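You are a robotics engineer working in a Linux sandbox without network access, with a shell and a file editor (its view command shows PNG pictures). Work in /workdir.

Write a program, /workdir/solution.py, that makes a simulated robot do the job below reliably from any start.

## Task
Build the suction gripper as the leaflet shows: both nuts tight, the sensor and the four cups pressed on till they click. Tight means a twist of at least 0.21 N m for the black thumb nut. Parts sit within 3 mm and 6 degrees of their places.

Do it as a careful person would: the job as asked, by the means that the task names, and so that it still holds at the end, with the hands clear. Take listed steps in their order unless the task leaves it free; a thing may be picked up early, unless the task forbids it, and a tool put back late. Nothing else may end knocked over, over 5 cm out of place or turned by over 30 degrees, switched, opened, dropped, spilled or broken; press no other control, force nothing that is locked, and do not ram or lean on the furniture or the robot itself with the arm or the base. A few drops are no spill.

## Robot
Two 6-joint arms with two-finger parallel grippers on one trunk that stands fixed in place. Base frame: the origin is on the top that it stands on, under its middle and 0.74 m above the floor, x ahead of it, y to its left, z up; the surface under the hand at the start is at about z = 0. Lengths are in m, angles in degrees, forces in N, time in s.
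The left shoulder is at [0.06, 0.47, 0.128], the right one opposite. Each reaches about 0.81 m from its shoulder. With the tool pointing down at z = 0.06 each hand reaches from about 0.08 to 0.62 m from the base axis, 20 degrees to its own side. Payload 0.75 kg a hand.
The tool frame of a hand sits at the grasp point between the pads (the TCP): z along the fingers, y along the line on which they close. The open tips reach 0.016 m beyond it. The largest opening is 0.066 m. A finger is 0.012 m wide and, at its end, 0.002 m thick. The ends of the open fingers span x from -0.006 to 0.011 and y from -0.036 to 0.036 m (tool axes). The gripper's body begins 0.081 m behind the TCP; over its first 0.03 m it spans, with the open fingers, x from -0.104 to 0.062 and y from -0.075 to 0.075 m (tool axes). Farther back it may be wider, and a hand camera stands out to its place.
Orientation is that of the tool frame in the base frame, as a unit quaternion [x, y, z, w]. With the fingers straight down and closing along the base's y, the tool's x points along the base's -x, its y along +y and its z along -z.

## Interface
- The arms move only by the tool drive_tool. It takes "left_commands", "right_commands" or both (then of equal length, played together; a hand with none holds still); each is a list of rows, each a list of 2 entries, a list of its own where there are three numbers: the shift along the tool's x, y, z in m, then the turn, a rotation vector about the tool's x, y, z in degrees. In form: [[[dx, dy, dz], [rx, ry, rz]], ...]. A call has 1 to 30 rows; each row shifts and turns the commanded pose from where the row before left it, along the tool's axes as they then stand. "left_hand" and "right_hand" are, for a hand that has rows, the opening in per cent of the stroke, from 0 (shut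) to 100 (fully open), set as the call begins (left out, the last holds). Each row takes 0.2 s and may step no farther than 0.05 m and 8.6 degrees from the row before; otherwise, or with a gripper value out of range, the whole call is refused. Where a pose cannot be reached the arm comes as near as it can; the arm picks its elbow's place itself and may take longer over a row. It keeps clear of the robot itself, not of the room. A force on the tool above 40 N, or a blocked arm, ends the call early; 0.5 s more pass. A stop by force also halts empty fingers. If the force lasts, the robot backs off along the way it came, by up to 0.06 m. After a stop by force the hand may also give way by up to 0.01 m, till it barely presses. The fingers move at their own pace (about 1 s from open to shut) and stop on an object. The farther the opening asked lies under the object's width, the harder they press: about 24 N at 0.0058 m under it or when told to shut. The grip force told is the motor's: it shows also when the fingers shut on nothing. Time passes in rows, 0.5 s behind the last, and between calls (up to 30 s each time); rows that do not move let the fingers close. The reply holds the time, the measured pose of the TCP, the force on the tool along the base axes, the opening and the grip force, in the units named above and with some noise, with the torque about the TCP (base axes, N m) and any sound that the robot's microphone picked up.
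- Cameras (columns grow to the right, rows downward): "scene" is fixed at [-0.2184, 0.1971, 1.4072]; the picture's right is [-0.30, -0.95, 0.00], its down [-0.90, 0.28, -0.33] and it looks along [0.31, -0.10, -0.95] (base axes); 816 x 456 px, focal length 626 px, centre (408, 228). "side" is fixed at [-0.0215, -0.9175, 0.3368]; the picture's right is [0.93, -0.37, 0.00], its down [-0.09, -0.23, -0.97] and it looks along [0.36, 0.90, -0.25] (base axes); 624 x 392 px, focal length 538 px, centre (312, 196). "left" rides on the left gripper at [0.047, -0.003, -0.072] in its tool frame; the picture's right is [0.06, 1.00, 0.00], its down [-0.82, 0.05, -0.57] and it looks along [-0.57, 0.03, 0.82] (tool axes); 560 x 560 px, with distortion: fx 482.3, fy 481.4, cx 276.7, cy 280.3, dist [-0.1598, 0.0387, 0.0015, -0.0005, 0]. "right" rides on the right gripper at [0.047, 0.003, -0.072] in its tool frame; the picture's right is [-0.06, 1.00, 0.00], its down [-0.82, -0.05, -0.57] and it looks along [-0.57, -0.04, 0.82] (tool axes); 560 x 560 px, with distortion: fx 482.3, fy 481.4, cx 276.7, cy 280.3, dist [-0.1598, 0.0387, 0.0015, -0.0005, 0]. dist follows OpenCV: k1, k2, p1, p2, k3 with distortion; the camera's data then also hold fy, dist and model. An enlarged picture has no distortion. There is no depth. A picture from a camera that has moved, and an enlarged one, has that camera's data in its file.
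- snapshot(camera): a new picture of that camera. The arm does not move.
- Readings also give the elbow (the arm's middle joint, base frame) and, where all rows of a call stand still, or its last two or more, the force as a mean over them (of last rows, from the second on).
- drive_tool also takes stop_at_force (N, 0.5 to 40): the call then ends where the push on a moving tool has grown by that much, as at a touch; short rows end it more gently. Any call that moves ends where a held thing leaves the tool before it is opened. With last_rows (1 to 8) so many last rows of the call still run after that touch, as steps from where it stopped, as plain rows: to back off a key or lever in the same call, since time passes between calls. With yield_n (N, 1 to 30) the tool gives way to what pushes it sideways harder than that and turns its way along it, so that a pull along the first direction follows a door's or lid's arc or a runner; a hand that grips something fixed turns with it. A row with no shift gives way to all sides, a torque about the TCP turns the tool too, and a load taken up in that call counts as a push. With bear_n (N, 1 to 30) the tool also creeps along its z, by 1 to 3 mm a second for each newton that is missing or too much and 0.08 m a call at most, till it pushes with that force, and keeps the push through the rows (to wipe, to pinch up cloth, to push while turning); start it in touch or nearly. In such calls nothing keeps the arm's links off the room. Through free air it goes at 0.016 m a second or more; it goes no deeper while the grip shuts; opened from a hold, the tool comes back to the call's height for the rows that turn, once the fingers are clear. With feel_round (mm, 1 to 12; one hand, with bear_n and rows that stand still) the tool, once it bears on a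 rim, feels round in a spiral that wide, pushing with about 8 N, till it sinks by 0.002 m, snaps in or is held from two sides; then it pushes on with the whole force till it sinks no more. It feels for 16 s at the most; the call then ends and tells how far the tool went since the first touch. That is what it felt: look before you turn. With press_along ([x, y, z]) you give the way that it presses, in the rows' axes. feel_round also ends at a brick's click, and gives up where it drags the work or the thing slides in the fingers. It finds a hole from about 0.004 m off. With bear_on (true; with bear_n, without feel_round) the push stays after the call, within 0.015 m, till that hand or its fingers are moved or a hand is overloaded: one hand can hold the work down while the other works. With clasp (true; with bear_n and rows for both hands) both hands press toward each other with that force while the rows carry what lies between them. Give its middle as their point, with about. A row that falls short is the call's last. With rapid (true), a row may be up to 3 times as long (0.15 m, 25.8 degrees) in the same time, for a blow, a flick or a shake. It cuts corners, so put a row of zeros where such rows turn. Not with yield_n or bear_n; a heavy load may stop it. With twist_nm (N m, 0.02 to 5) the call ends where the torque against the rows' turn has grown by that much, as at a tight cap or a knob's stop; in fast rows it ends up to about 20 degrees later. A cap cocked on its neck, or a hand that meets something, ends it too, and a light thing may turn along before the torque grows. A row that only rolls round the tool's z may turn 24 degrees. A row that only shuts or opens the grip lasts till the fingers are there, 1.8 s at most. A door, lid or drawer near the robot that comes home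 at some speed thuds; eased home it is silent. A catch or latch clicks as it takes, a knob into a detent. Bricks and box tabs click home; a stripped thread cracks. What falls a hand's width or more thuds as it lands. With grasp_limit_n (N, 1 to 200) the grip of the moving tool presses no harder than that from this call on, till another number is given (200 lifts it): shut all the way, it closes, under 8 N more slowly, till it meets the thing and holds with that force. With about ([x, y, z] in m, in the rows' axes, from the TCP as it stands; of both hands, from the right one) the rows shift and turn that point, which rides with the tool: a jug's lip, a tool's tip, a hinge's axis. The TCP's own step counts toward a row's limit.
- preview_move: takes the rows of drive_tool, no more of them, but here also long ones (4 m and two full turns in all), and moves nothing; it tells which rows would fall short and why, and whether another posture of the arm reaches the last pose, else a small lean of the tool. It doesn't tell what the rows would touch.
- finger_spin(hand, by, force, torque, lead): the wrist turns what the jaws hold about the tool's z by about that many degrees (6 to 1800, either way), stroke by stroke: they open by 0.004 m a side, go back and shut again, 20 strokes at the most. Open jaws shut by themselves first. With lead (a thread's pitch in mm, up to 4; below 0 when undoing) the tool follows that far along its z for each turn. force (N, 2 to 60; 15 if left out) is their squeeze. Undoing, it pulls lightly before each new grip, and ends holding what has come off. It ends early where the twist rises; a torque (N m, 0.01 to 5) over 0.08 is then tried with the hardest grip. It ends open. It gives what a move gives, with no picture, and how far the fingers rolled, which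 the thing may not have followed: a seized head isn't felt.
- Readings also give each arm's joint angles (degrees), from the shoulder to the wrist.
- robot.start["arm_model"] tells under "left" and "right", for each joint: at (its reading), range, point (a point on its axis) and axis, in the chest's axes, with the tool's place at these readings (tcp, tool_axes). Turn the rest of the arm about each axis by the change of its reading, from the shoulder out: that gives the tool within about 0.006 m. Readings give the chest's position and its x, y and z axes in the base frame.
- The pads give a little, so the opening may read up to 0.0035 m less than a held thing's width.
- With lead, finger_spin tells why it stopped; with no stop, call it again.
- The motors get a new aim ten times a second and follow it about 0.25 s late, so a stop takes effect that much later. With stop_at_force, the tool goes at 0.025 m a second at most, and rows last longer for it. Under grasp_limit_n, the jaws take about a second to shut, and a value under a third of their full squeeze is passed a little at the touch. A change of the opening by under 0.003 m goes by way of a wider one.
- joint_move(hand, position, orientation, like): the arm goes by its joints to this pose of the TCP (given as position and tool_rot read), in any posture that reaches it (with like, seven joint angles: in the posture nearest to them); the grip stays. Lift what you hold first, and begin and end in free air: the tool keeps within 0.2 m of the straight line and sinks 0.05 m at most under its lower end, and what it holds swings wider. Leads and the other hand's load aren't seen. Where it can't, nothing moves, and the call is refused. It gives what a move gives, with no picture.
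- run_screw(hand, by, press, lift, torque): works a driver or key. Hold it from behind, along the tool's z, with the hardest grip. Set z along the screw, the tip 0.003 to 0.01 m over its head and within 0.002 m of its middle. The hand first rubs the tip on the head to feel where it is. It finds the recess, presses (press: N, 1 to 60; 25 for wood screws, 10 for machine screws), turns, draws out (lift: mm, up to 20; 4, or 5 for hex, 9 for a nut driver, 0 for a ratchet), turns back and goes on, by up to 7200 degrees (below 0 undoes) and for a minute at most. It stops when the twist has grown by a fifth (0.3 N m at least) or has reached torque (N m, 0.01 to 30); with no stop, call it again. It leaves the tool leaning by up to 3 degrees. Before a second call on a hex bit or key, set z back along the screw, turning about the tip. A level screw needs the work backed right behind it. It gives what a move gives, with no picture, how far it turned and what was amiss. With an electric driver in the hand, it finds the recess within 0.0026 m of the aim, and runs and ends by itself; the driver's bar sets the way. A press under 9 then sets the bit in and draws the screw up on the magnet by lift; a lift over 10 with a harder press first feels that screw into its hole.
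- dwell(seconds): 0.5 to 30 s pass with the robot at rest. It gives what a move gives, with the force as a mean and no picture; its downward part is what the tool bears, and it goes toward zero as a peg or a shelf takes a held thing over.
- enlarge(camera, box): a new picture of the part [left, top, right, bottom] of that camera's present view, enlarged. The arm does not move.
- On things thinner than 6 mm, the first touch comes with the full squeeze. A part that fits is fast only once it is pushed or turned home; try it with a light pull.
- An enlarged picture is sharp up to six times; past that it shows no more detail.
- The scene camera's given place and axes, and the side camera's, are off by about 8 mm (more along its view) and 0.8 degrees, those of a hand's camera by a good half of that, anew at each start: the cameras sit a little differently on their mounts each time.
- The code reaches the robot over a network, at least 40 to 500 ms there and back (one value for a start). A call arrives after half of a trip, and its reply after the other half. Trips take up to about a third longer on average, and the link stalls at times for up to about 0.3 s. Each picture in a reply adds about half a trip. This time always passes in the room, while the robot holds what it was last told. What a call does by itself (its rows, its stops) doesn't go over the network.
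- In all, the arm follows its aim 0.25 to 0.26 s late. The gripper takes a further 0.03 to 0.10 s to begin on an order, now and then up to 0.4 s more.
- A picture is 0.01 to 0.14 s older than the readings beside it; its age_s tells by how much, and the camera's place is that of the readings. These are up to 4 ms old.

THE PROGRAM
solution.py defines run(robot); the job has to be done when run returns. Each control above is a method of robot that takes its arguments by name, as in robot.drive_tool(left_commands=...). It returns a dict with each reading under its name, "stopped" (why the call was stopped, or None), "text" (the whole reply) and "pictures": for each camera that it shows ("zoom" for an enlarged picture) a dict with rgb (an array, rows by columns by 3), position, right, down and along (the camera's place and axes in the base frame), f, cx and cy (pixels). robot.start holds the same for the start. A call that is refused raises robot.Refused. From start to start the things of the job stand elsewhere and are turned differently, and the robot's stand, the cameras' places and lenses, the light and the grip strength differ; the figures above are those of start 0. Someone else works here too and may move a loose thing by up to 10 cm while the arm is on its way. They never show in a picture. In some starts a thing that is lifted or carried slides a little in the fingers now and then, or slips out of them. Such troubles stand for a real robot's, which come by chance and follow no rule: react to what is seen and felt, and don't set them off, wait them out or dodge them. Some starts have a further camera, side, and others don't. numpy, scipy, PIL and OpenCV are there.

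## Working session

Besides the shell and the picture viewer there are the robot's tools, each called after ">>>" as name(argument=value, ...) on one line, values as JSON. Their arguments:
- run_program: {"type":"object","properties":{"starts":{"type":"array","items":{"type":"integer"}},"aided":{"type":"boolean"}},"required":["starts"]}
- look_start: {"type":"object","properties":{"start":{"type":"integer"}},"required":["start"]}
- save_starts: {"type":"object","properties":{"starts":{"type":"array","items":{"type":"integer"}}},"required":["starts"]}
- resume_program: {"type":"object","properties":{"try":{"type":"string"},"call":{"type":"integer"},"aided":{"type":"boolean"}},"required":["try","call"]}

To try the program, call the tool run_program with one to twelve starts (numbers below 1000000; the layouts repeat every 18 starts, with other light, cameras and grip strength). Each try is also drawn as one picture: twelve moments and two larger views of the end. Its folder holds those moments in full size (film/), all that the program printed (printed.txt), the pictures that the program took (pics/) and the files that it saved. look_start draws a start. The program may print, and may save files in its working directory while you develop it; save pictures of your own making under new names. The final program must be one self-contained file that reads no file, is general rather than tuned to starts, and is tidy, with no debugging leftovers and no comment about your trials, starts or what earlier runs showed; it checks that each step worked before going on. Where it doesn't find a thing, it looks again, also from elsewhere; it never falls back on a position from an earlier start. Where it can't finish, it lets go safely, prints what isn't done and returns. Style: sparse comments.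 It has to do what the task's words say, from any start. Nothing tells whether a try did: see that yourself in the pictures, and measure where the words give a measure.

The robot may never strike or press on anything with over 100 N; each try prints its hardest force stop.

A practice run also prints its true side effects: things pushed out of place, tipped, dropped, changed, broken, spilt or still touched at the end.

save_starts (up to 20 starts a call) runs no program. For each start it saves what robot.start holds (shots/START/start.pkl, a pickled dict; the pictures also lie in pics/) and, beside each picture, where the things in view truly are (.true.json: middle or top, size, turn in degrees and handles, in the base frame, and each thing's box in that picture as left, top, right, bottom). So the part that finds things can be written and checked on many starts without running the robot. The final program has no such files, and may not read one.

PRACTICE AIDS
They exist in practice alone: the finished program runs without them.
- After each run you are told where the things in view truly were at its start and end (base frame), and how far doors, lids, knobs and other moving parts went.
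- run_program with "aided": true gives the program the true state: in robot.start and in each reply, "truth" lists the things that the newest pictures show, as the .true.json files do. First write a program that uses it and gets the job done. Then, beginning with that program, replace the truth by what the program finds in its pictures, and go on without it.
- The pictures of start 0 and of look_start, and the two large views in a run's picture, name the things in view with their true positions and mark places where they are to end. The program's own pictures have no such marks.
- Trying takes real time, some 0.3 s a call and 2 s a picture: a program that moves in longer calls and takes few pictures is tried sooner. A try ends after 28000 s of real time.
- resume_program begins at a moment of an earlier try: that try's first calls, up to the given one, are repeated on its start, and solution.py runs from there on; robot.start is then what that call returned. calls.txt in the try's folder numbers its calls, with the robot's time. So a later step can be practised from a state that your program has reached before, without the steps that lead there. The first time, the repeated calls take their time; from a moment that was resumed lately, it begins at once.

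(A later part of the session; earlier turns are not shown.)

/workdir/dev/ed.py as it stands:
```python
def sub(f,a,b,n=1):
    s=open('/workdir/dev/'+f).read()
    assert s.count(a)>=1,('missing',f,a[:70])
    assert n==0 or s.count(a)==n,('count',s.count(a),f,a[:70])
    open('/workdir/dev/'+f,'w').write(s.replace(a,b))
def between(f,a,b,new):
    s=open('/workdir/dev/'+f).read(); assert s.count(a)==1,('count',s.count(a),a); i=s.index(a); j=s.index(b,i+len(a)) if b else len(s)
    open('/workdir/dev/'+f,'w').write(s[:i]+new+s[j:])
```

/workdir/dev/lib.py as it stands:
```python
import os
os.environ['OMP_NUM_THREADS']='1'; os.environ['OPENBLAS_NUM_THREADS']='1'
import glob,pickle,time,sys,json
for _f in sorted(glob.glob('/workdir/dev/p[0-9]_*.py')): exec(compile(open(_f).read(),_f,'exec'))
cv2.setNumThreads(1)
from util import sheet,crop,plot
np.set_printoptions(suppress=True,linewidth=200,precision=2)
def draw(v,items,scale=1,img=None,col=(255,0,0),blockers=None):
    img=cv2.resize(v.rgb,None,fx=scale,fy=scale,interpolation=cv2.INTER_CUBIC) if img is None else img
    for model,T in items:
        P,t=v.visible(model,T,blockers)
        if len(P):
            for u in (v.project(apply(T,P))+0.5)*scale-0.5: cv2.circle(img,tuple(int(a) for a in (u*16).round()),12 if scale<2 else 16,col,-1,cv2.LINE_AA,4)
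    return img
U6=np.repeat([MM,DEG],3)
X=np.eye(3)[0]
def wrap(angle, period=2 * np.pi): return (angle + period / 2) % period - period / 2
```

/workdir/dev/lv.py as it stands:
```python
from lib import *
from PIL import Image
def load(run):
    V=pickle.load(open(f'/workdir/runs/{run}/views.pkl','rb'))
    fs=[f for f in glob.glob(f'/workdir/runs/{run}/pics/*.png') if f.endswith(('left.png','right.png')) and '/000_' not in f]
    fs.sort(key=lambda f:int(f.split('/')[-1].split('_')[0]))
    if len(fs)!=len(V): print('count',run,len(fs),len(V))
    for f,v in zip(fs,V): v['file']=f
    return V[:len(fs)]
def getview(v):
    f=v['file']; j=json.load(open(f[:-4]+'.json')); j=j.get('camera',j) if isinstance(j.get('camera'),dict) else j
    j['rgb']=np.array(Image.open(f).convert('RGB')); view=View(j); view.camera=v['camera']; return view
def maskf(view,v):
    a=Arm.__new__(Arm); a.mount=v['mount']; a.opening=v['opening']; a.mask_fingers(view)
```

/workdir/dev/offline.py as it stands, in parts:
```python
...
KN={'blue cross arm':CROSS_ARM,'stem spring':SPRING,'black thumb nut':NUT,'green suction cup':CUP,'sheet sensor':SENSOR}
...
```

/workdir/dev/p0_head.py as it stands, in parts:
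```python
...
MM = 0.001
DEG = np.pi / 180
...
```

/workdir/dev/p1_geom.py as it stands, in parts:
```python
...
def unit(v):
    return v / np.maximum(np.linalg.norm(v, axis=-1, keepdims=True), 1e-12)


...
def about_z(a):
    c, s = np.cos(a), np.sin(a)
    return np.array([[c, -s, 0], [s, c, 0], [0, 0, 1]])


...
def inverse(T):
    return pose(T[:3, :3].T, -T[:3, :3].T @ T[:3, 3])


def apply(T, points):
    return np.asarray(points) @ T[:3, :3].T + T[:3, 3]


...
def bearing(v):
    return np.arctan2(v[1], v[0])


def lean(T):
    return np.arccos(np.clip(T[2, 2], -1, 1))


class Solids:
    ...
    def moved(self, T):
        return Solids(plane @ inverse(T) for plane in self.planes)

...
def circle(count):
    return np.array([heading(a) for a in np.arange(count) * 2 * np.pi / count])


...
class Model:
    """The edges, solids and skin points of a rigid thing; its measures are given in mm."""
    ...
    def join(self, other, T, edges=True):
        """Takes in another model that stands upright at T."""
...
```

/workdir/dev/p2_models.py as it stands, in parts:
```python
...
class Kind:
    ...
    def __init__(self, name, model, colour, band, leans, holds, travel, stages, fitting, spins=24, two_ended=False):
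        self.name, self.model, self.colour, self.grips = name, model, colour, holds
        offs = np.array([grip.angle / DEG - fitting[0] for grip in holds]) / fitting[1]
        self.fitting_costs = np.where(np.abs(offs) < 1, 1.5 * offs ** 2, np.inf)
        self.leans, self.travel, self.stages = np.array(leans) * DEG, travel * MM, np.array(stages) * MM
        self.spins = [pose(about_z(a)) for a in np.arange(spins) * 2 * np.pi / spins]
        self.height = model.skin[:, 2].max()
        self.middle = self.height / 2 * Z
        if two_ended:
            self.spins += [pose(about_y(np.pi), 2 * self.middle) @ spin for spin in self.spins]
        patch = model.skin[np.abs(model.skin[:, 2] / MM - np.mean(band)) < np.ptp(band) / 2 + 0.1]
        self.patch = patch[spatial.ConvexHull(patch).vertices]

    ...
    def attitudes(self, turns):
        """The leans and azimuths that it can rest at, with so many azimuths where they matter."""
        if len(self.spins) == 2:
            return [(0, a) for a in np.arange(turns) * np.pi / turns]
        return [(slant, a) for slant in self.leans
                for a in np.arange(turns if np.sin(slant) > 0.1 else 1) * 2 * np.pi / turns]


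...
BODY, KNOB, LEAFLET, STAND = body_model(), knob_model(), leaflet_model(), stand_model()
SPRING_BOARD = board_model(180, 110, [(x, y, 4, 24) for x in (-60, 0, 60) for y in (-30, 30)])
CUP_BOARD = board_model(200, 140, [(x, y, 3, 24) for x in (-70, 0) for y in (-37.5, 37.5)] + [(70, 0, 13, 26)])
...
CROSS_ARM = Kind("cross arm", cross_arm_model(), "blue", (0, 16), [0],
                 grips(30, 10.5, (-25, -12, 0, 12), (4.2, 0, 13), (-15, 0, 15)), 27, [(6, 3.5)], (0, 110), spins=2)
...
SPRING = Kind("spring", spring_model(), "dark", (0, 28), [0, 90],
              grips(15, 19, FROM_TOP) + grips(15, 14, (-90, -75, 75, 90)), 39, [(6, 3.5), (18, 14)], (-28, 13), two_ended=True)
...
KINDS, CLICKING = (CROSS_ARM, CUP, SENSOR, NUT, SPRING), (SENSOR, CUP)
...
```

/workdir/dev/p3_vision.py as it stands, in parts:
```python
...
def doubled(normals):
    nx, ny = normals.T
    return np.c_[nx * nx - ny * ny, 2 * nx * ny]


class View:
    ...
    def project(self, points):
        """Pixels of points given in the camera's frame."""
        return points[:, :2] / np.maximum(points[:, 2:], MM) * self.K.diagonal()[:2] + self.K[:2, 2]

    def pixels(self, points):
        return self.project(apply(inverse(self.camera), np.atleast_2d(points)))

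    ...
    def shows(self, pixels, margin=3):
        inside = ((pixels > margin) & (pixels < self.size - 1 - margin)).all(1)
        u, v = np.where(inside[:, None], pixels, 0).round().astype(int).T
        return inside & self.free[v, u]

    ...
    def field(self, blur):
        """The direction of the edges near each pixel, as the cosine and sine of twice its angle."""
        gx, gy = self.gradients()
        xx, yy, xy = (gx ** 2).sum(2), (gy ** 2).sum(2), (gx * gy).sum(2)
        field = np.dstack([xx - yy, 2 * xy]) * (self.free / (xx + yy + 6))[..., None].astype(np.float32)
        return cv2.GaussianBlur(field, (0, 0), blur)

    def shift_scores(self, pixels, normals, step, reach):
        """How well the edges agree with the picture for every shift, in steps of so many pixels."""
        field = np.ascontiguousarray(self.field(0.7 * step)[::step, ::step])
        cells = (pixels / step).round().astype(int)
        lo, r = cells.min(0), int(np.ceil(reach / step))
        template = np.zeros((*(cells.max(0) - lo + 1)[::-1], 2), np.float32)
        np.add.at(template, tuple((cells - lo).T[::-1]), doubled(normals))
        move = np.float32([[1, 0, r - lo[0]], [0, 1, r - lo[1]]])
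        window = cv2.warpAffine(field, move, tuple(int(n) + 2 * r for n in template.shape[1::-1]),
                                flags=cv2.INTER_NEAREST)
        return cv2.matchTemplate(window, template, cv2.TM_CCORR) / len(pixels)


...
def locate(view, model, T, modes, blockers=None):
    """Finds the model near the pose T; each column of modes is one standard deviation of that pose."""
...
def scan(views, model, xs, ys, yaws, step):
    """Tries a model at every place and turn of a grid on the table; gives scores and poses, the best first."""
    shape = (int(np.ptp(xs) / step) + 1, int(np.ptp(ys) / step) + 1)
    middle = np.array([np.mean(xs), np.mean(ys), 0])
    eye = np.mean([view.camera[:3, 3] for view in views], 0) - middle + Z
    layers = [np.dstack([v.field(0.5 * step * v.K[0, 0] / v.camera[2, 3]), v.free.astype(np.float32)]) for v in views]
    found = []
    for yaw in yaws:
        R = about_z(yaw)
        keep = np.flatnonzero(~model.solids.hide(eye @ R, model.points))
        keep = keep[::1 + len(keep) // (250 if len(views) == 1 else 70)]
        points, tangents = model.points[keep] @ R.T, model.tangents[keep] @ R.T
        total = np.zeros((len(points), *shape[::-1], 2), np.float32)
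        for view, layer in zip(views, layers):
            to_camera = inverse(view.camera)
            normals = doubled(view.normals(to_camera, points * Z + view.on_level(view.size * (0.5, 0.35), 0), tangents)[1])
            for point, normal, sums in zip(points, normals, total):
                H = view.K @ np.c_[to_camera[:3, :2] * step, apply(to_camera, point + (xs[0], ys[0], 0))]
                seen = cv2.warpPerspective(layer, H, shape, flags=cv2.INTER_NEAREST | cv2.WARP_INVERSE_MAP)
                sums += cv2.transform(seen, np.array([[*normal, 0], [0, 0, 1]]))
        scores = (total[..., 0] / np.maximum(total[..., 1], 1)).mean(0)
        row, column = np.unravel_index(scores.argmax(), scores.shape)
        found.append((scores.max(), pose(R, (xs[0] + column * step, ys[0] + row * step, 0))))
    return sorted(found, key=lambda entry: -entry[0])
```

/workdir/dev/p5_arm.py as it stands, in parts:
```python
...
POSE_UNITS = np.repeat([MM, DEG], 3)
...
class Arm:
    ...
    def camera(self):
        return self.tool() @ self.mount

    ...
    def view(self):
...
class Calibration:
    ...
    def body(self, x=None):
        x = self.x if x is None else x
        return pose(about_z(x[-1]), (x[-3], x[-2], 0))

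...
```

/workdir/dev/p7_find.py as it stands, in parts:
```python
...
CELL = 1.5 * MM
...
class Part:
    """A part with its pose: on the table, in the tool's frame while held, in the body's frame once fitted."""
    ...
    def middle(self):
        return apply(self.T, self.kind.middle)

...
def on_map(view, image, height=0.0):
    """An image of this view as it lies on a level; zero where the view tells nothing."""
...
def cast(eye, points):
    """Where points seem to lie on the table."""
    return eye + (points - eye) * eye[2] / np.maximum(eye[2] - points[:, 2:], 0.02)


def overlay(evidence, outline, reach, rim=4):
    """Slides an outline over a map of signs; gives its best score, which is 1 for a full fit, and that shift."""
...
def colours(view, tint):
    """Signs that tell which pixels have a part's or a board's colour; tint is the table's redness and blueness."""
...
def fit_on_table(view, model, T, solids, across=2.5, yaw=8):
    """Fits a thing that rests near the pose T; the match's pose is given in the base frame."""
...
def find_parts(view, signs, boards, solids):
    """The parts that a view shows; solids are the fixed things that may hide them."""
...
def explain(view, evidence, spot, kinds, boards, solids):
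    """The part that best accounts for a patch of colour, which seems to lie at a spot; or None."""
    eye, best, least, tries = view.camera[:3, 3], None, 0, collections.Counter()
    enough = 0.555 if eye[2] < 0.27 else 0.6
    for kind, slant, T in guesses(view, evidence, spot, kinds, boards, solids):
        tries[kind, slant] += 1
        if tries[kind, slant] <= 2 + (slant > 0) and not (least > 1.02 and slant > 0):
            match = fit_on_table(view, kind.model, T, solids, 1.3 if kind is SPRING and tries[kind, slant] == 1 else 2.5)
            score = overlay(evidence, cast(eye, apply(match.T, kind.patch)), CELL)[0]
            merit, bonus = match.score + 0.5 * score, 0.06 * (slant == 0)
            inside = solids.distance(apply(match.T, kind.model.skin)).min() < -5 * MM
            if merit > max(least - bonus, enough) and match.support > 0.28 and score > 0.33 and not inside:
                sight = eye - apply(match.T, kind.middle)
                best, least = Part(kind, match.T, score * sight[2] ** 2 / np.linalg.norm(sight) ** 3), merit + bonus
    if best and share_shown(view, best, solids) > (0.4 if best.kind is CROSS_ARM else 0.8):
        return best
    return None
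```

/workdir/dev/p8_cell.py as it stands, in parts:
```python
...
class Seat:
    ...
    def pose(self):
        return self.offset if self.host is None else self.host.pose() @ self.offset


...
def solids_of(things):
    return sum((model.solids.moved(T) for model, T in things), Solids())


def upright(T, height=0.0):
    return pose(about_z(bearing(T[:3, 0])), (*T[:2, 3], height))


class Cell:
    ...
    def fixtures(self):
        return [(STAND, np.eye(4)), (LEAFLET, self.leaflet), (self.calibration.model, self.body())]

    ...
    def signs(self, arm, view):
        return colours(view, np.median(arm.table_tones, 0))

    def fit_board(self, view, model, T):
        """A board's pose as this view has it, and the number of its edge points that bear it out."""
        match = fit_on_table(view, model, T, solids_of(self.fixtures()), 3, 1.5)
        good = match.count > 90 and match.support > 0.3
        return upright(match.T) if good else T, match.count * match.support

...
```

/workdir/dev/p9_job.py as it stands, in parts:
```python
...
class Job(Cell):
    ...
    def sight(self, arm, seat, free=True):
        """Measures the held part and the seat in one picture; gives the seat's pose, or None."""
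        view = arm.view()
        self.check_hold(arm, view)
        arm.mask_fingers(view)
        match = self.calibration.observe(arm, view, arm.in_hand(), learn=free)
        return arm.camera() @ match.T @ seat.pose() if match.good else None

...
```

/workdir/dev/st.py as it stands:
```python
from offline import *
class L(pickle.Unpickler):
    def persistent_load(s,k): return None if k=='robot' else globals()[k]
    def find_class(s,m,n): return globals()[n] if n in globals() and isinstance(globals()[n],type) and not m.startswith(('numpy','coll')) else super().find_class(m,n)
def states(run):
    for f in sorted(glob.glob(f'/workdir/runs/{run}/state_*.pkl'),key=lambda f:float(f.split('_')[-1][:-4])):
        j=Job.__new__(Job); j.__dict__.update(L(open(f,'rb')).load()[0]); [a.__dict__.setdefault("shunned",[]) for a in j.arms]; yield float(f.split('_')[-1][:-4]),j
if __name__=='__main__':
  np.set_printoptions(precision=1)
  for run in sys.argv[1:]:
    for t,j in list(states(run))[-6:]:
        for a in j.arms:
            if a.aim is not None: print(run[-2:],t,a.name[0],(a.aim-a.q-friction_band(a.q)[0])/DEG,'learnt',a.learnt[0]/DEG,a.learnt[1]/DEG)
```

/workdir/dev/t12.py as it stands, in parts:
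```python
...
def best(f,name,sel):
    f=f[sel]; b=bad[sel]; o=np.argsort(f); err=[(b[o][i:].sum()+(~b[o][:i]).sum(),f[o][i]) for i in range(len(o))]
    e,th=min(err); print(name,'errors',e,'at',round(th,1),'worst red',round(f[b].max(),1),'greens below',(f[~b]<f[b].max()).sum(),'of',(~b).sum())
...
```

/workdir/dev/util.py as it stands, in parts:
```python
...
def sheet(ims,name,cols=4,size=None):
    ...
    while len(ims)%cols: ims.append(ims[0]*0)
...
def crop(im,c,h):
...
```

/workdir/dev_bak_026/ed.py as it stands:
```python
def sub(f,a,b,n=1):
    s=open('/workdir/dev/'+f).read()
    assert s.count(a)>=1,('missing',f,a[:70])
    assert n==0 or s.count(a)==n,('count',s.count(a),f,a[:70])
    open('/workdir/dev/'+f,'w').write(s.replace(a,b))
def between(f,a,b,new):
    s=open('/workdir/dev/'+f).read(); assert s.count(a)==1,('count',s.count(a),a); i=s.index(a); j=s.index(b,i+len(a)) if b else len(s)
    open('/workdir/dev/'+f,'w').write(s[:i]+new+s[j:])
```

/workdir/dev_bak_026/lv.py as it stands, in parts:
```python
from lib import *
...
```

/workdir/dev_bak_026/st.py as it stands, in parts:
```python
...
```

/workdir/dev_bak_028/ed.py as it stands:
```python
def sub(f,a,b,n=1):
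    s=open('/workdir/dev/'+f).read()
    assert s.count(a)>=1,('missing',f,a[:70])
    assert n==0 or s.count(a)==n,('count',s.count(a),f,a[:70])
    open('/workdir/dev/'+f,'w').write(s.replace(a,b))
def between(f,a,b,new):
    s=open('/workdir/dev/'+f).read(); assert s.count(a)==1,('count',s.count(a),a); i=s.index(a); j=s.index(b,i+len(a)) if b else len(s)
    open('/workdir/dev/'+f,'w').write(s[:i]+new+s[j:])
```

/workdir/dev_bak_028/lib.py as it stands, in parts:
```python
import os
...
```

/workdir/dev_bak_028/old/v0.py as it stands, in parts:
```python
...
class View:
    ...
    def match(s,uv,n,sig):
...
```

View /workdir/pics/a.png

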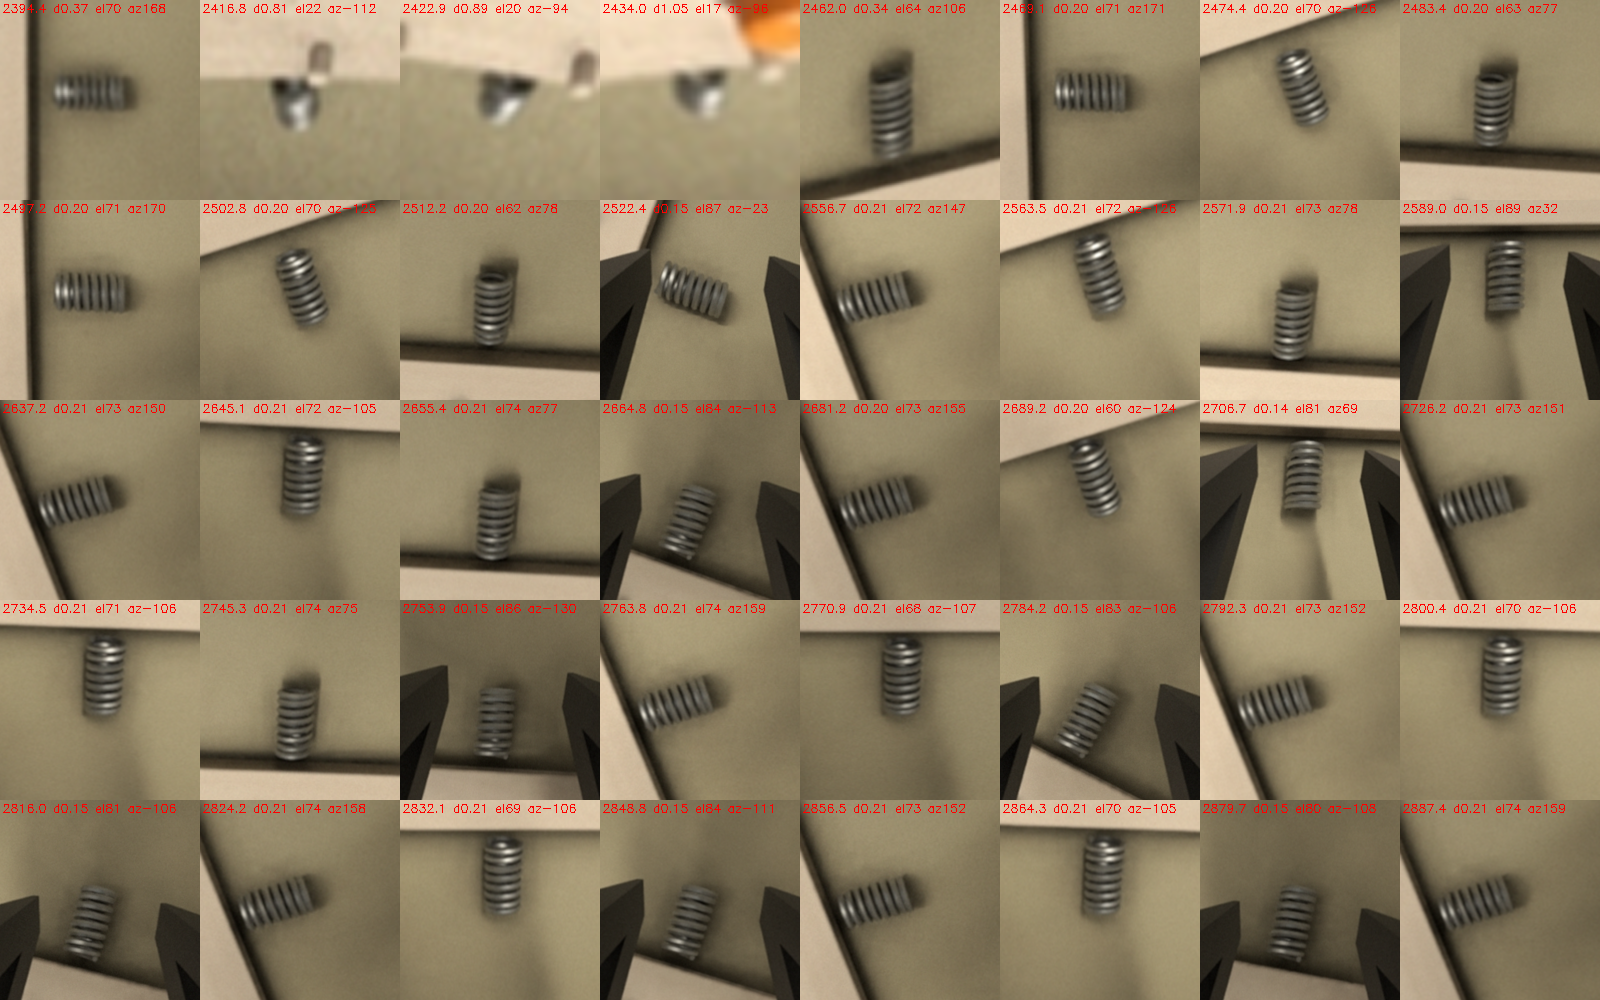

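```bash
cd /workdir/dev; cat > t25.py <<'E'
from st import *
from lv import load,getview,maskf
import lib
r,t0,t1=sys.argv[1],float(sys.argv[2]),float(sys.argv[3]); P=np.array(eval(sys.argv[4])); half=float(sys.argv[5]); ims=[]
j=[j for t,j in states(r) if t<=t0][-1]
G=lib.__dict__; _fit=G['fit_on_table']; rec=[]
def fit(view,model,T,solids,*a):
    m=_fit(view,model,T,solids,*a); rec.append((model,m)); return m
G['fit_on_table']=fit
for v in load(r):
    if t0<=v['clock']<=t1:
        w=getview(v); maskf(w,v); u=w.pixels(P)[0]; d=np.linalg.norm(P-w.camera[:3,3])
        if w.shows(u[None])[0] and d<0.3:
            arm=j.arms[v['arm']=='right']; signs=j.signs(arm,w); boards=[(m,j.fit_board(w,m,T)[0]) for m,T in j.boards]; solids=solids_of(j.fixtures()+boards)
            rec.clear(); found=[p for p in find_parts(w,signs,boards,solids) if np.linalg.norm(p.middle()-P)<0.03]
            out=[]; best={}
            for model,m in rec:
                k=[k for k in KINDS if k.model is model][0]
                if np.linalg.norm(apply(m.T,k.middle)-P)<0.03:
                    sc=overlay(on_map(w,signs[k.colour]),cast(w.camera[:3,3],apply(m.T,k.patch)),CELL)[0]
                    key=(k.name[:3],round(lean(m.T)/DEG/45)*45); me=m.score+.5*sc
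                    if me>best.get(key,(0,))[0]: best[key]=(me,m,sc,k)
            print(v['clock'],[(p.kind.name,round(lean(p.T)/DEG)) for p in found],' '.join(f'{k}:{me:.2f}(s{m.support:.2f} x{m.x@m.x:.0f} o{sc:.2f})' for k,(me,m,sc,_) in sorted(best.items(),key=lambda x:-x[1][0])[:3]))
            h=int(half*480/d); S=4
            im=cv2.resize(w.rgb,None,fx=S,fy=S,interpolation=cv2.INTER_CUBIC); raw=im.copy()
            for (key,(me,m,sc,k)),col in zip(sorted(best.items(),key=lambda x:-x[1][0])[:2],((255,0,0),(0,0,255))): draw(w,[(k.model,inverse(w.camera)@m.T)],S,im,col)
            ims.append(cv2.resize(crop(im,u*S,h*S),(260,260),interpolation=cv2.INTER_AREA))
            mk=(w.rgb*0.6+100*(signs[sys.argv[6]]>0)[...,None]*np.array([0,1,0])).astype(np.uint8); ims.append(cv2.resize(crop(mk,u,h),(260,260)))
sheet(ims[:24],'a',6)
E
python3 t25.py 029_start74 2465 2660 "(0.358,0.393,0.007)" 0.03 dark
```

```text
2469.1 [] ('spr', 90):0.48(s0.41 x17 o0.28) ('spr', 0):0.46(s0.30 x3 o0.35)
2474.4 [('spring', 91)] ('spr', 90):0.63(s0.35 x10 o0.65) ('spr', 0):0.47(s0.20 x10 o0.61)
2483.4 [('spring', 89)] ('spr', 90):0.62(s0.35 x5 o0.59) ('spr', 0):0.55(s0.33 x14 o0.56)
2497.2 [] ('spr', 90):0.52(s0.37 x10 o0.39) ('spr', 0):0.42(s0.27 x5 o0.32)
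2502.8 [('spring', 90)] ('spr', 90):0.65(s0.35 x4 o0.62) ('spr', 0):0.51(s0.23 x2 o0.58)
2512.2 [('spring', 2)] ('spr', 0):0.63(s0.31 x2 o0.65) ('spr', 90):0.62(s0.36 x6 o0.56)
2522.4 [('spring', 1)] ('spr', 90):0.62(s0.36 x3 o0.54) ('spr', 0):0.61(s0.34 x1 o0.56)
2556.7 [('spring', 90)] ('spr', 90):0.62(s0.36 x6 o0.57) ('spr', 0):0.39(s0.21 x6 o0.39)
2563.5 [('spring', 90)] ('spr', 90):0.64(s0.32 x7 o0.69) ('spr', 0):0.53(s0.23 x2 o0.62) ('thu', 90):0.36(s0.21 x6 o0.34)
2571.9 [('spring', 0)] ('spr', 0):0.61(s0.31 x5 o0.64) ('spr', 90):0.60(s0.30 x3 o0.63)
2589.0 [('spring', 2)] ('spr', 0):0.64(s0.35 x2 o0.61) ('spr', 90):0.63(s0.38 x8 o0.57)
2637.2 [('spring', 89)] ('spr', 90):0.64(s0.35 x8 o0.65)
2645.1 [('spring', 89)] ('spr', 90):0.66(s0.37 x9 o0.66) ('spr', 0):0.58(s0.28 x2 o0.63) ('thu', 90):0.45(s0.30 x7 o0.37)
2655.4 [('spring', 0)] ('spr', 0):0.62(s0.31 x3 o0.64) ('spr', 90):0.57(s0.29 x3 o0.58)
```

View /workdir/pics/a.png

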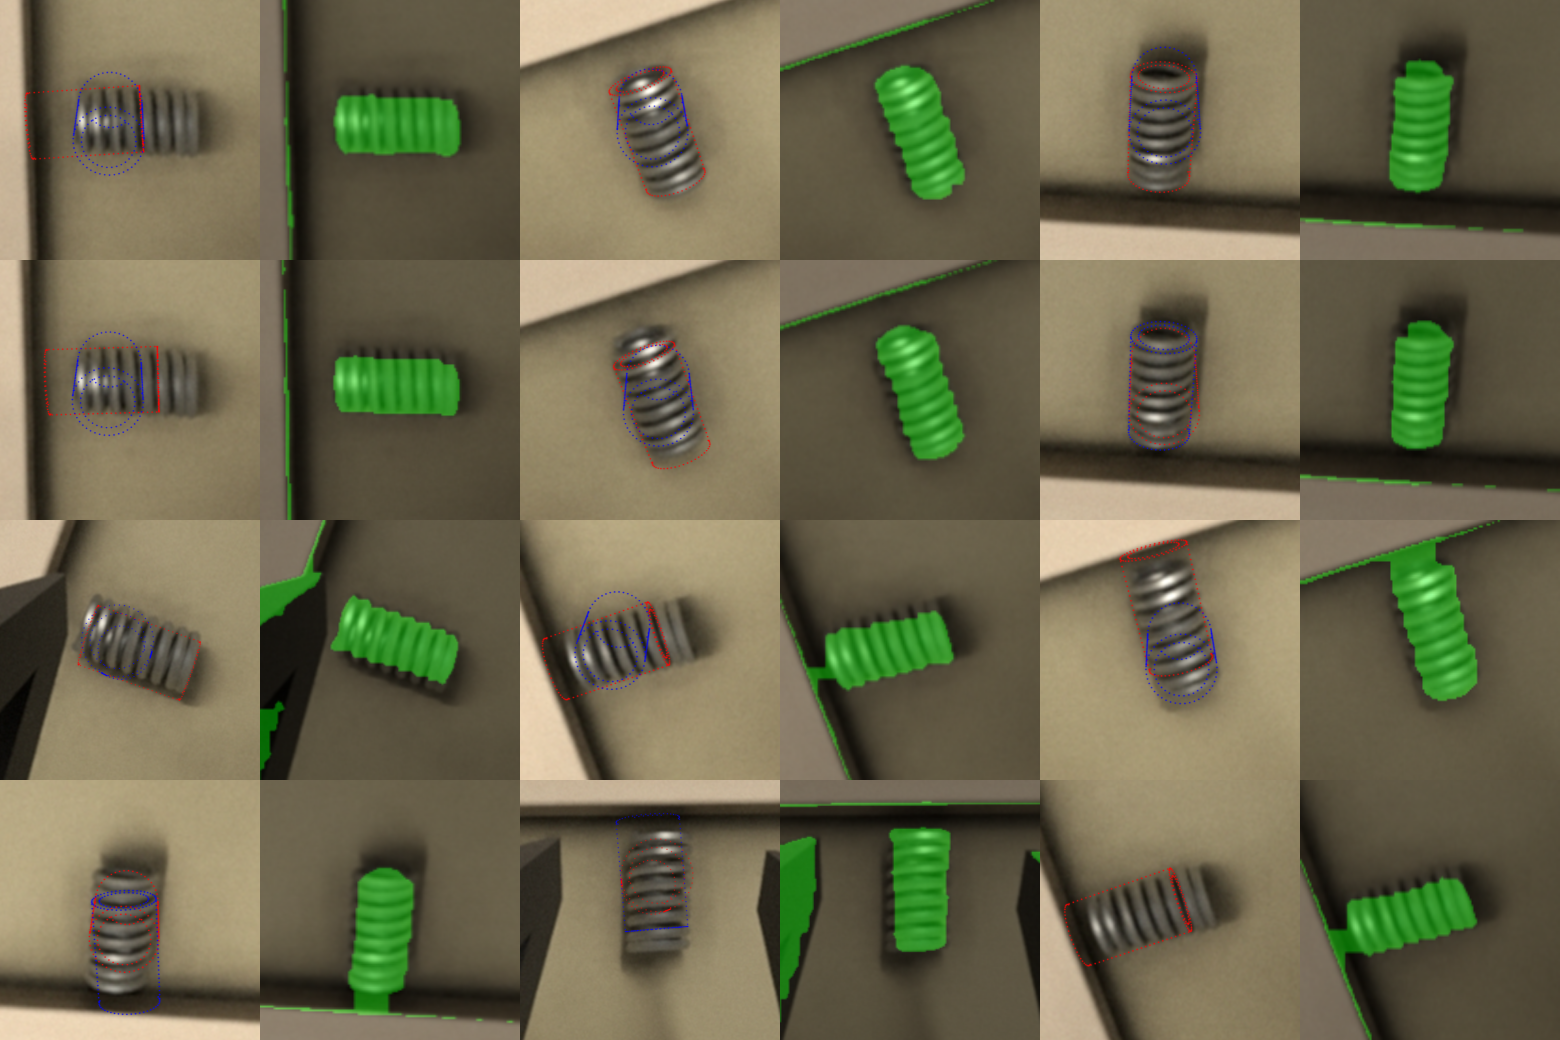

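```bash
cd /workdir/dev; cat > b2.py <<'E'
# collects close views of loose parts with their truth
from st import *
from lv import load,getview,maskf
import collections
items=[]
for run in sorted(glob.glob('/workdir/runs/02[169]_*')):
    r=run.split('/')[-1]
    try: S=list(states(r)); V=load(r)
    except Exception as e: print(r,e); continue
    if not S: continue
    for v in V:
        j=([j for t,j in S if t<=v['clock']] or [None])[-1]
        if j is None or v['held']: continue
        w=None
        for t in v['truth']:
            if t['name'] in KN and t['foot_top_z'][0]<0.02:
                P=np.array(t['centre']); e=v['camera'][:3,3]-P; d=np.linalg.norm(e)
                if d<0.4 and e[2]/d>0.72:
                    if w is None: w=getview(v); maskf(w,v)
                    if w.shows(w.pixels(P+0.025*circle(6))).all():
                        arm=j.arms[v['arm']=='right']
                        items.append(dict(run=r,v={k:x for k,x in v.items() if k!='truth'},t=t,d=d,tint=np.median(arm.table_tones,0),leaflet=j.leaflet,body=j.body(),
                            seats=[(s.kind.name,s.pose()) for s in j.seats if s.filled],boards=[(m is CUP_BOARD,T) for m,T in j.boards]))
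pickle.dump(items,open('bench.pkl','wb'))
print(collections.Counter((i['t']['name'][-6:],round(i['t']['tilt']/15)*15,i['d']<0.27) for i in items))
E
time python3 b2.py
```

```text
Counter({('on cup', 0, np.False_): 306, ('spring', 90, np.True_): 194, ('mb nut', 0, np.True_): 175, ('spring', 0, np.True_): 173, ('ss arm', 0, np.True_): 128, ('on cup', 0, np.True_): 122, ('on cup', 75, np.True_): 87, ('spring', 0, np.False_): 60, ('spring', 90, np.False_): 59, ('mb nut', 180, np.True_): 33, ('sensor', 0, np.True_): 32, ('mb nut', 90, np.True_): 30, ('mb nut', 60, np.True_): 23, ('sensor', 90, np.True_): 22, ('mb nut', 0, np.False_): 18, ('on cup', 180, np.True_): 17, ('ss arm', 0, np.False_): 13, ('spring', 60, np.True_): 12, ('sensor', 0, np.False_): 10, ('on cup', 75, np.False_): 9, ('mb nut', 60, np.False_): 8, ('mb nut', 180, np.False_): 6, ('sensor', 90, np.False_): 4, ('on cup', 180, np.False_): 3, ('spring', 60, np.False_): 2, ('spring', 180, np.True_): 1, ('mb nut', 90, np.False_): 1})
real	2m7.609s
user	1m55.752s
sys	0m6.095s
```

```bash
cd /workdir/dev; cat > b3.py <<'E'
# b3.py name-filter tilt-lo tilt-hi dmax nmax : detection benchmark
from st import *
from lv import getview,maskf
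import lib
from multiprocessing import Pool
G=lib.__dict__; ITEMS=pickle.load(open('bench.pkl','rb')); KB={k.name:k for k in KINDS}
def scene(it):
    w=getview(it['v']); maskf(w,it['v']); signs=colours(w,it['tint'])
    m=Model(BODY.spacing).join(BODY,np.eye(4))
    for n,T in it['seats']: m.join(KB[n].model,T,edges=False)
    fixed=[(STAND,np.eye(4)),(LEAFLET,it['leaflet']),(m,it['body'])]; boards=[]
    for c,T in it['boards']:
        M=CUP_BOARD if c else SPRING_BOARD; mt=fit_on_table(w,M,T,solids_of(fixed),3,1.5); boards.append((M,upright(mt.T) if mt.count>90 and mt.support>0.3 else T))
    k=KN[it['t']['name']]; P=np.array(it['t']['centre'])
    near=np.zeros(w.free.shape,np.uint8); cv2.circle(near,tuple(int(a) for a in w.pixels(P)[0]),int((0.1 if k is CROSS_ARM else 0.06)*480/it['d']),1,-1)
    for c in ('blue','green','orange','dark'): signs[c]=np.where(near>0,signs[c],-1) if c==k.colour else signs[c]*0-1
    return w,signs,boards,solids_of(fixed+boards),k,P
def one(i):
    it=ITEMS[i]; w,signs,boards,solids,k,P=scene(it); t0=time.process_time()
    f=[p for p in find_parts(w,signs,boards,solids) if np.linalg.norm(p.middle()-P)<0.028]
    f.sort(key=lambda p:np.linalg.norm(p.middle()-P))
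    return i,[(p.kind.name,p.T,p.middle(),getattr(p,'merit',0),getattr(p,'info',None)) for p in f],time.process_time()-t0
def pick(name,lo,hi,dmax,n,dmin=0):
    ids=[i for i,it in enumerate(ITEMS) if name in it['t']['name'] and lo<=it['t']['tilt']<=hi and dmin<it['d']<dmax]
    groups=collections.defaultdict(list)
    for i in ids: groups[ITEMS[i]['run'],tuple(np.round(np.array(ITEMS[i]['t']['centre'][:2])/0.03))].append(i)
    order=sorted(((k+np.random.default_rng(i).random(),i) for g in groups.values() for k,i in enumerate(np.random.default_rng(0).permutation(g))))
    return [int(i) for _,i in order[:n]]
def report(res,verbose=True):
    c=collections.Counter(); bad=[]; err=[]; mer=[]
    for i,f,dt in res:
        it=ITEMS[i]; t=it['t']; k=KN[t['name']]
        if not f: c['none']+=1; bad.append((i,'none')); continue
        n,T,mid,merit,info=f[0]; l=lean(T)/DEG; tl=t['tilt']
        if k is SPRING: l,tl=min(l,180-l),min(tl,180-tl)
        if n!=k.name or abs(l-tl)>20: c['wrong']+=1; bad.append((i,f'{n[:3]}{l:.0f} m{merit:.2f}'))
        else: c['ok']+=1; mer.append(merit); err.append((mid-t['centre'])/MM)
        if len(f)>1: c['double']+=1
    print(dict(c),'merit',np.percentile(mer or [0],[0,10,50]),f'{np.mean([r[2] for r in res]):.1f}s')
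    if verbose: print(' '.join(f"[{i} {ITEMS[i]['run'][-2:]} {s}]" for i,s in bad))
if __name__=='__main__':
    with Pool(2) as p:
        for spec in sys.argv[1:]:
            res=p.map(one,pick(*eval(spec)),2); print(spec,end=' '); report(res); pickle.dump(res,open('/tmp/res_%s.pkl'%''.join(c for c in spec if c.isalnum()),'wb'))
E
python3 - <<'E'
from ed import *
sub('p7_find.py','''                best, least = Part(kind, match.T, score * sight[2] ** 2 / np.linalg.norm(sight) ** 3), merit + bonus
''','''                best, least = Part(kind, match.T, score * sight[2] ** 2 / np.linalg.norm(sight) ** 3), merit + bonus
                best.merit = merit
''')
E
time python3 b3.py "'spring',80,100,0.27,90" "'spring',0,10,0.27,80"
```

```text
'spring',80,100,0.27,90 {'none': 15, 'ok': 58, 'double': 7, 'wrong': 17} merit [0.56 0.57 0.64] 1.2s
[1369 74 none] [1162 71 spr1 m0.63] [1531 77 none] [46 11 spr3 m0.61] [208 11 none] [1398 74 spr0 m0.61] [1352 74 spr2 m0.59] [1329 74 thu0 m0.75] [797 49 none] [982 67 none] [487 t9 spr2 m0.64] [1366 74 none] [1530 77 none] [1425 74 spr0 m0.63] [1351 74 spr2 m0.63] [81 11 none] [90 11 none] [1363 74 none] [1401 74 none] [431 t8 spr2 m0.57] [507 t9 spr1 m0.62] [1415 74 spr1 m0.64] [1332 74 thu0 m0.87] [1347 74 spr1 m0.97] [1400 74 spr0 m0.64] [61 11 none] [1358 74 none] [413 t8 spr2 m0.60] [1391 74 spr0 m0.62] [1361 74 none] [534 t9 spr2 m0.62] [189 11 none]
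'spring',0,10,0.27,80 {'ok': 78, 'none': 2} merit [0.67 0.73 0.82] 0.7s
[561 32 none] [365 t6 none]
real	1m52.257s
user	3m35.561s
sys	0m0.884s
```

```bash
cd /workdir/dev; python3 - <<'E'
from ed import *
sub('p7_find.py','''    to_camera = inverse(view.camera)
    modes = np.kron(np.eye(2), to_camera[:3, :3]) * [across, across, 1.2, 1.5, 1.5, yaw] * POSE_UNITS
    match = locate(view, model, to_camera @ T, modes, solids.moved(to_camera))
    match.T = view.camera @ match.T
    return match
''','''    to_camera = inverse(view.camera)
    # Each coil of a lying spring looks like its end: the coils bear it out, but do not tell how far along it lies.
    coiled = model is SPRING.model and abs(T[2, 2]) < 0.5
    axes = to_camera[:3, :3] @ about_z(bearing(T[:3, 2]))
    modes = np.kron(np.eye(2), axes) * [0.4 if coiled else across, across, 1.2, 1.5, 1.5, yaw] * POSE_UNITS
    match = locate(view, model, to_camera @ T, modes, solids.moved(to_camera))
    if coiled:
        match.stripes = view.agreement(match.T, *COILS)
        match.support += 0.2 * match.stripes
        match.score += 0.2 * match.stripes
    match.T = view.camera @ match.T
    return match
''')
sub('p3_vision.py','''    def shift_scores(self''','''    def stripes(self, points):
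        """How strongly the picture is striped across a line of points in the camera's frame."""
        pixels = self.project(points)
        u, v = pixels[self.shows(pixels)].round().astype(int).T
        return (self.field(2)[v, u] @ doubled(unit(pixels[-1:] - pixels[:1]))[0]).sum() / len(points)

    def shift_scores(self''')
sub('p7_find.py','view.agreement(match.T, *COILS)','view.stripes(apply(match.T, np.outer(np.arange(3, 26) * MM, Z)))')
sub('p7_find.py','best.merit = merit','best.merit = merit; best.info=(match.support,match.x@match.x,score,getattr(match,"stripes",0))')
sub('p2_models.py','''        if len(self.spins) == 2:
            return [(0, a) for a in np.arange(turns) * np.pi / turns]
        return [(slant, a) for slant in self.leans
                for a in np.arange(turns if np.sin(slant) > 0.1 else 1) * 2 * np.pi / turns]
''','''        return [(slant, a) for slant in self.leans
                for a in np.arange(turns if np.sin(slant) > 0.1 or len(self.spins) == 2 else 1) * self.period / turns]
''')
sub('p2_models.py','''        self.middle = self.height / 2 * Z
''','''        self.middle = self.height / 2 * Z
        self.period = np.pi if two_ended or spins == 2 else 2 * np.pi
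''')
E
time python3 b3.py "'spring',80,100,0.27,90" "'spring',0,10,0.27,80"; cat > b4.py <<'E'
from b3 import *
res=pickle.load(open(sys.argv[1],'rb')); ims=[]
sel=eval(sys.argv[2]) if len(sys.argv)>2 else None
for i,f,dt in res:
    if sel is None or i in sel:
        it=ITEMS[i]; w=getview(it['v']); P=np.array(it['t']['centre']); S=3; u=w.pixels(P)[0]; h=int((0.03 if 'spring' in it['t']['name'] or 'nut' in it['t']['name'] else 0.05)*480/it['d'])
        im=cv2.resize(w.rgb,None,fx=S,fy=S,interpolation=cv2.INTER_CUBIC)
        for n,T,*_ in f: draw(w,[(KB[n].model,inverse(w.camera)@T)],S,im)
        im=cv2.resize(crop(im,u*S,h*S),(160,160),interpolation=cv2.INTER_AREA)
        cv2.putText(im,f"{i} "+(f"{f[0][3]:.2f} {f[0][4][3]:.2f}" if f else ''),(2,12),0,0.4,(255,255,0),1); ims.append(im)
sheet(ims[:80],'a',10)
E
python3 b4.py /tmp/res_spring8010002790.pkl
```

```text
'spring',80,100,0.27,90 {'ok': 78, 'double': 10, 'wrong': 9, 'none': 3} merit [0.56 0.61 0.73] 1.2s
[1352 74 spr2 m0.59] [1329 74 thu0 m0.75] [1425 74 spr0 m0.63] [1351 74 spr2 m0.63] [81 11 none] [90 11 none] [431 t8 spr2 m0.57] [1415 74 spr1 m0.64] [1332 74 thu0 m0.87] [1400 74 spr0 m0.64] [1344 74 none] [1391 74 spr0 m0.62]
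'spring',0,10,0.27,80 {'ok': 77, 'wrong': 1, 'none': 2} merit [0.67 0.73 0.82] 1.0s
[555 32 spr89 m0.88] [561 32 none] [365 t6 none]
real	2m4.783s
user	3m59.428s
sys	0m0.708s
```

View /workdir/pics/a.png

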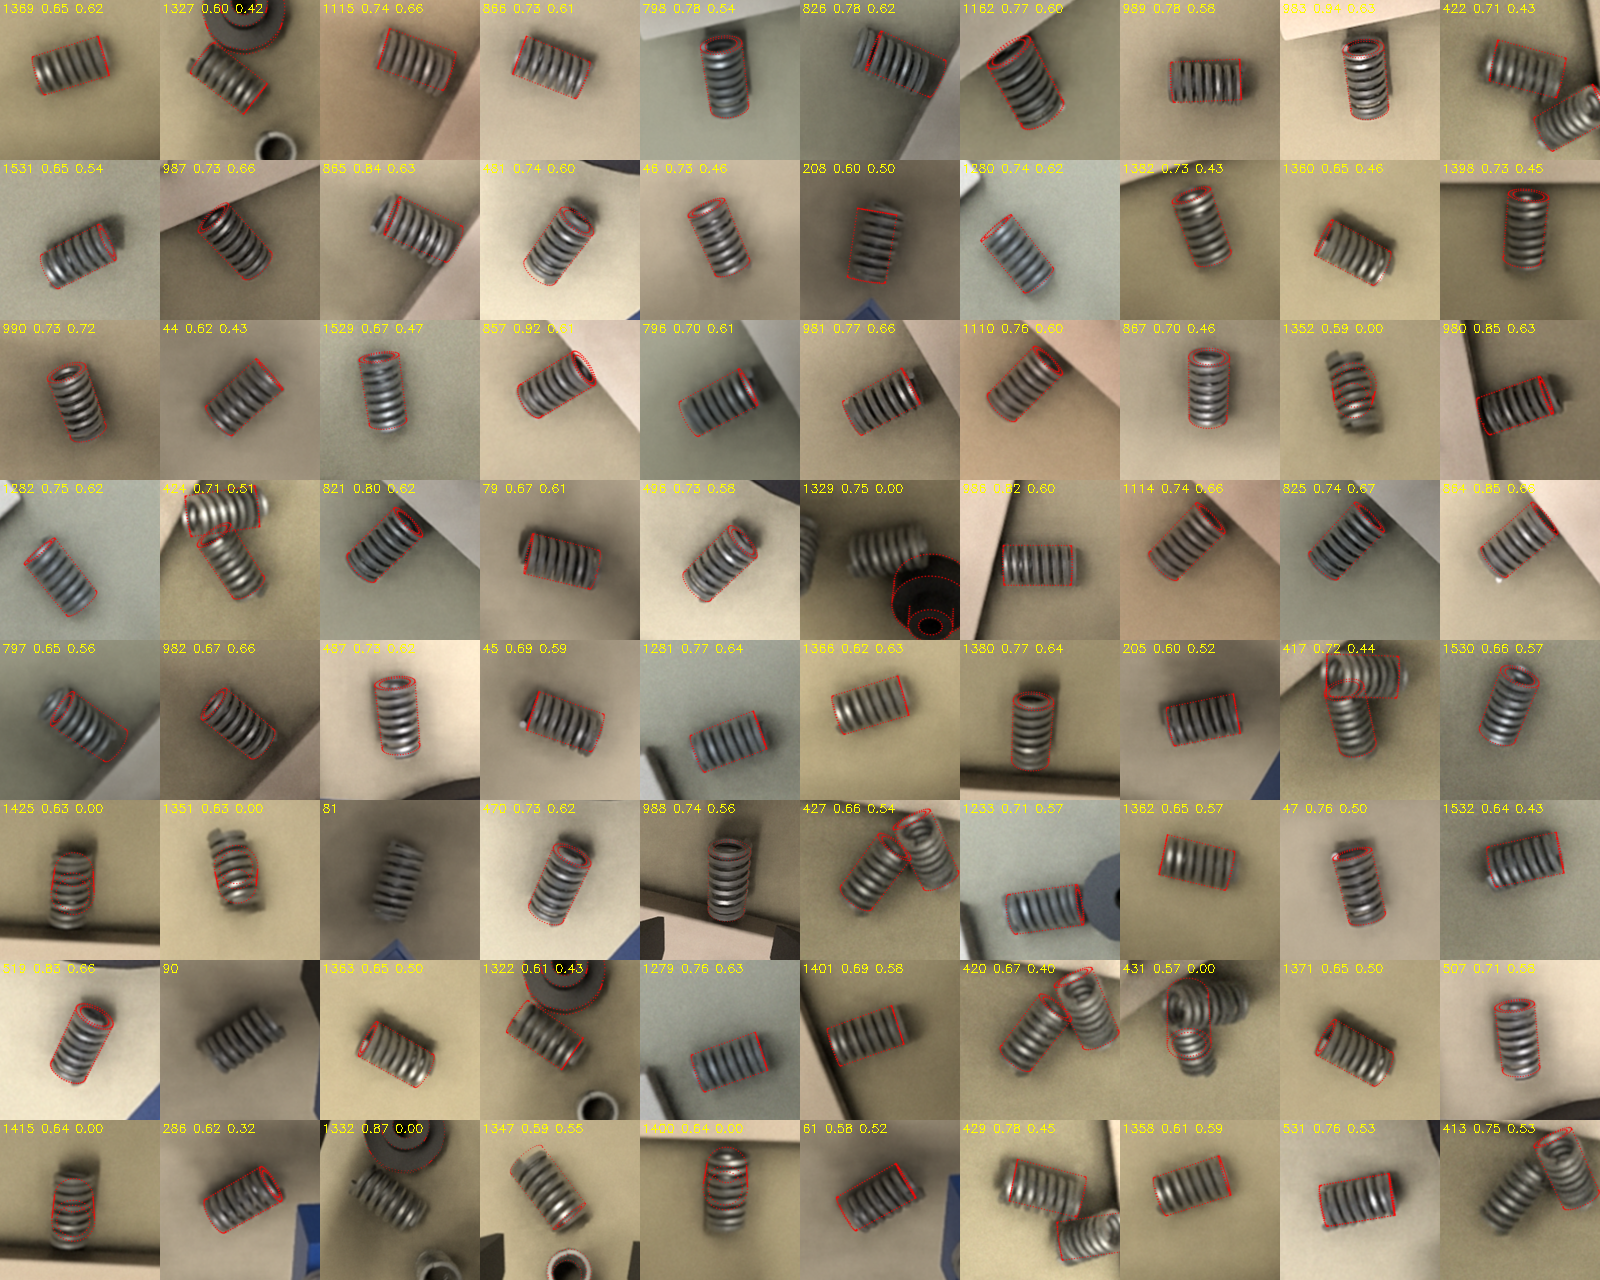

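```bash
cd /workdir/dev; python3 - <<'E'
from ed import *
sub('p7_find.py','''        match.support += 0.2 * match.stripes
        match.score += 0.2 * match.stripes
''','''        match.support += 0.35 * match.stripes - 0.05
        match.score += 0.35 * match.stripes - 0.05
''')
E
time python3 b3.py "'spring',80,100,0.27,90" "'spring',0,10,0.27,80" "'sensor',80,100,0.4,30" "'sensor',0,10,0.27,20" "'nut',50,100,0.27,50" "'nut',0,10,0.27,40" "'nut',170,190,0.27,20" "'cup',50,100,0.27,30" "'cup',0,10,0.27,30" "'cup',170,190,0.27,16" "'arm',0,10,0.27,16"; python3 b4.py /tmp/res_sensor801000430.pkl
```

```text
'spring',80,100,0.27,90 {'ok': 86, 'double': 10, 'wrong': 4} merit [0.56 0.62 0.74] 1.4s
[1329 74 thu0 m0.75] [1351 74 spr2 m0.63] [431 t8 spr2 m0.57] [1332 74 thu0 m0.87]
'spring',0,10,0.27,80 {'ok': 77, 'wrong': 1, 'none': 2} merit [0.67 0.73 0.82] 0.9s
[555 32 spr89 m0.89] [561 32 none] [365 t6 none]
'sensor',80,100,0.4,30 {'ok': 12, 'none': 14} merit [0.61 0.62 0.72] 1.0s
[1477 76 none] [1461 76 none] [967 67 none] [1474 76 none] [968 67 none] [1464 76 none] [1466 76 none] [1250 73 none] [1254 73 none] [1495 76 none] [1462 76 none] [1472 76 none] [1475 76 none] [1459 76 none]
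'sensor',0,10,0.27,20 {'ok': 20} merit [0.87 0.9  0.93] 1.0s

'nut',50,100,0.27,50 {'ok': 48, 'wrong': 1, 'none': 1} merit [0.76 0.81 0.9 ] 2.1s
[961 67 thu52 m0.66] [959 67 none]
'nut',0,10,0.27,40 {'ok': 40} merit [0.89 0.94 1.  ] 1.2s

'nut',170,190,0.27,20 {'ok': 18, 'double': 1, 'none': 2} merit [0.75 0.88 0.94] 2.6s
[948 67 none] [953 67 none]
'cup',50,100,0.27,30 {'ok': 30} merit [0.7  0.8  0.89] 1.6s

'cup',0,10,0.27,30 {'ok': 30} merit [0.99 1.06 1.17] 0.6s

'cup',170,190,0.27,16 {'ok': 16} merit [0.81 0.84 0.89] 1.1s

'arm',0,10,0.27,16 {'ok': 16} merit [0.77 0.88 0.99] 1.1s

real	5m56.474s
user	11m17.863s
sys	0m0.951s
```

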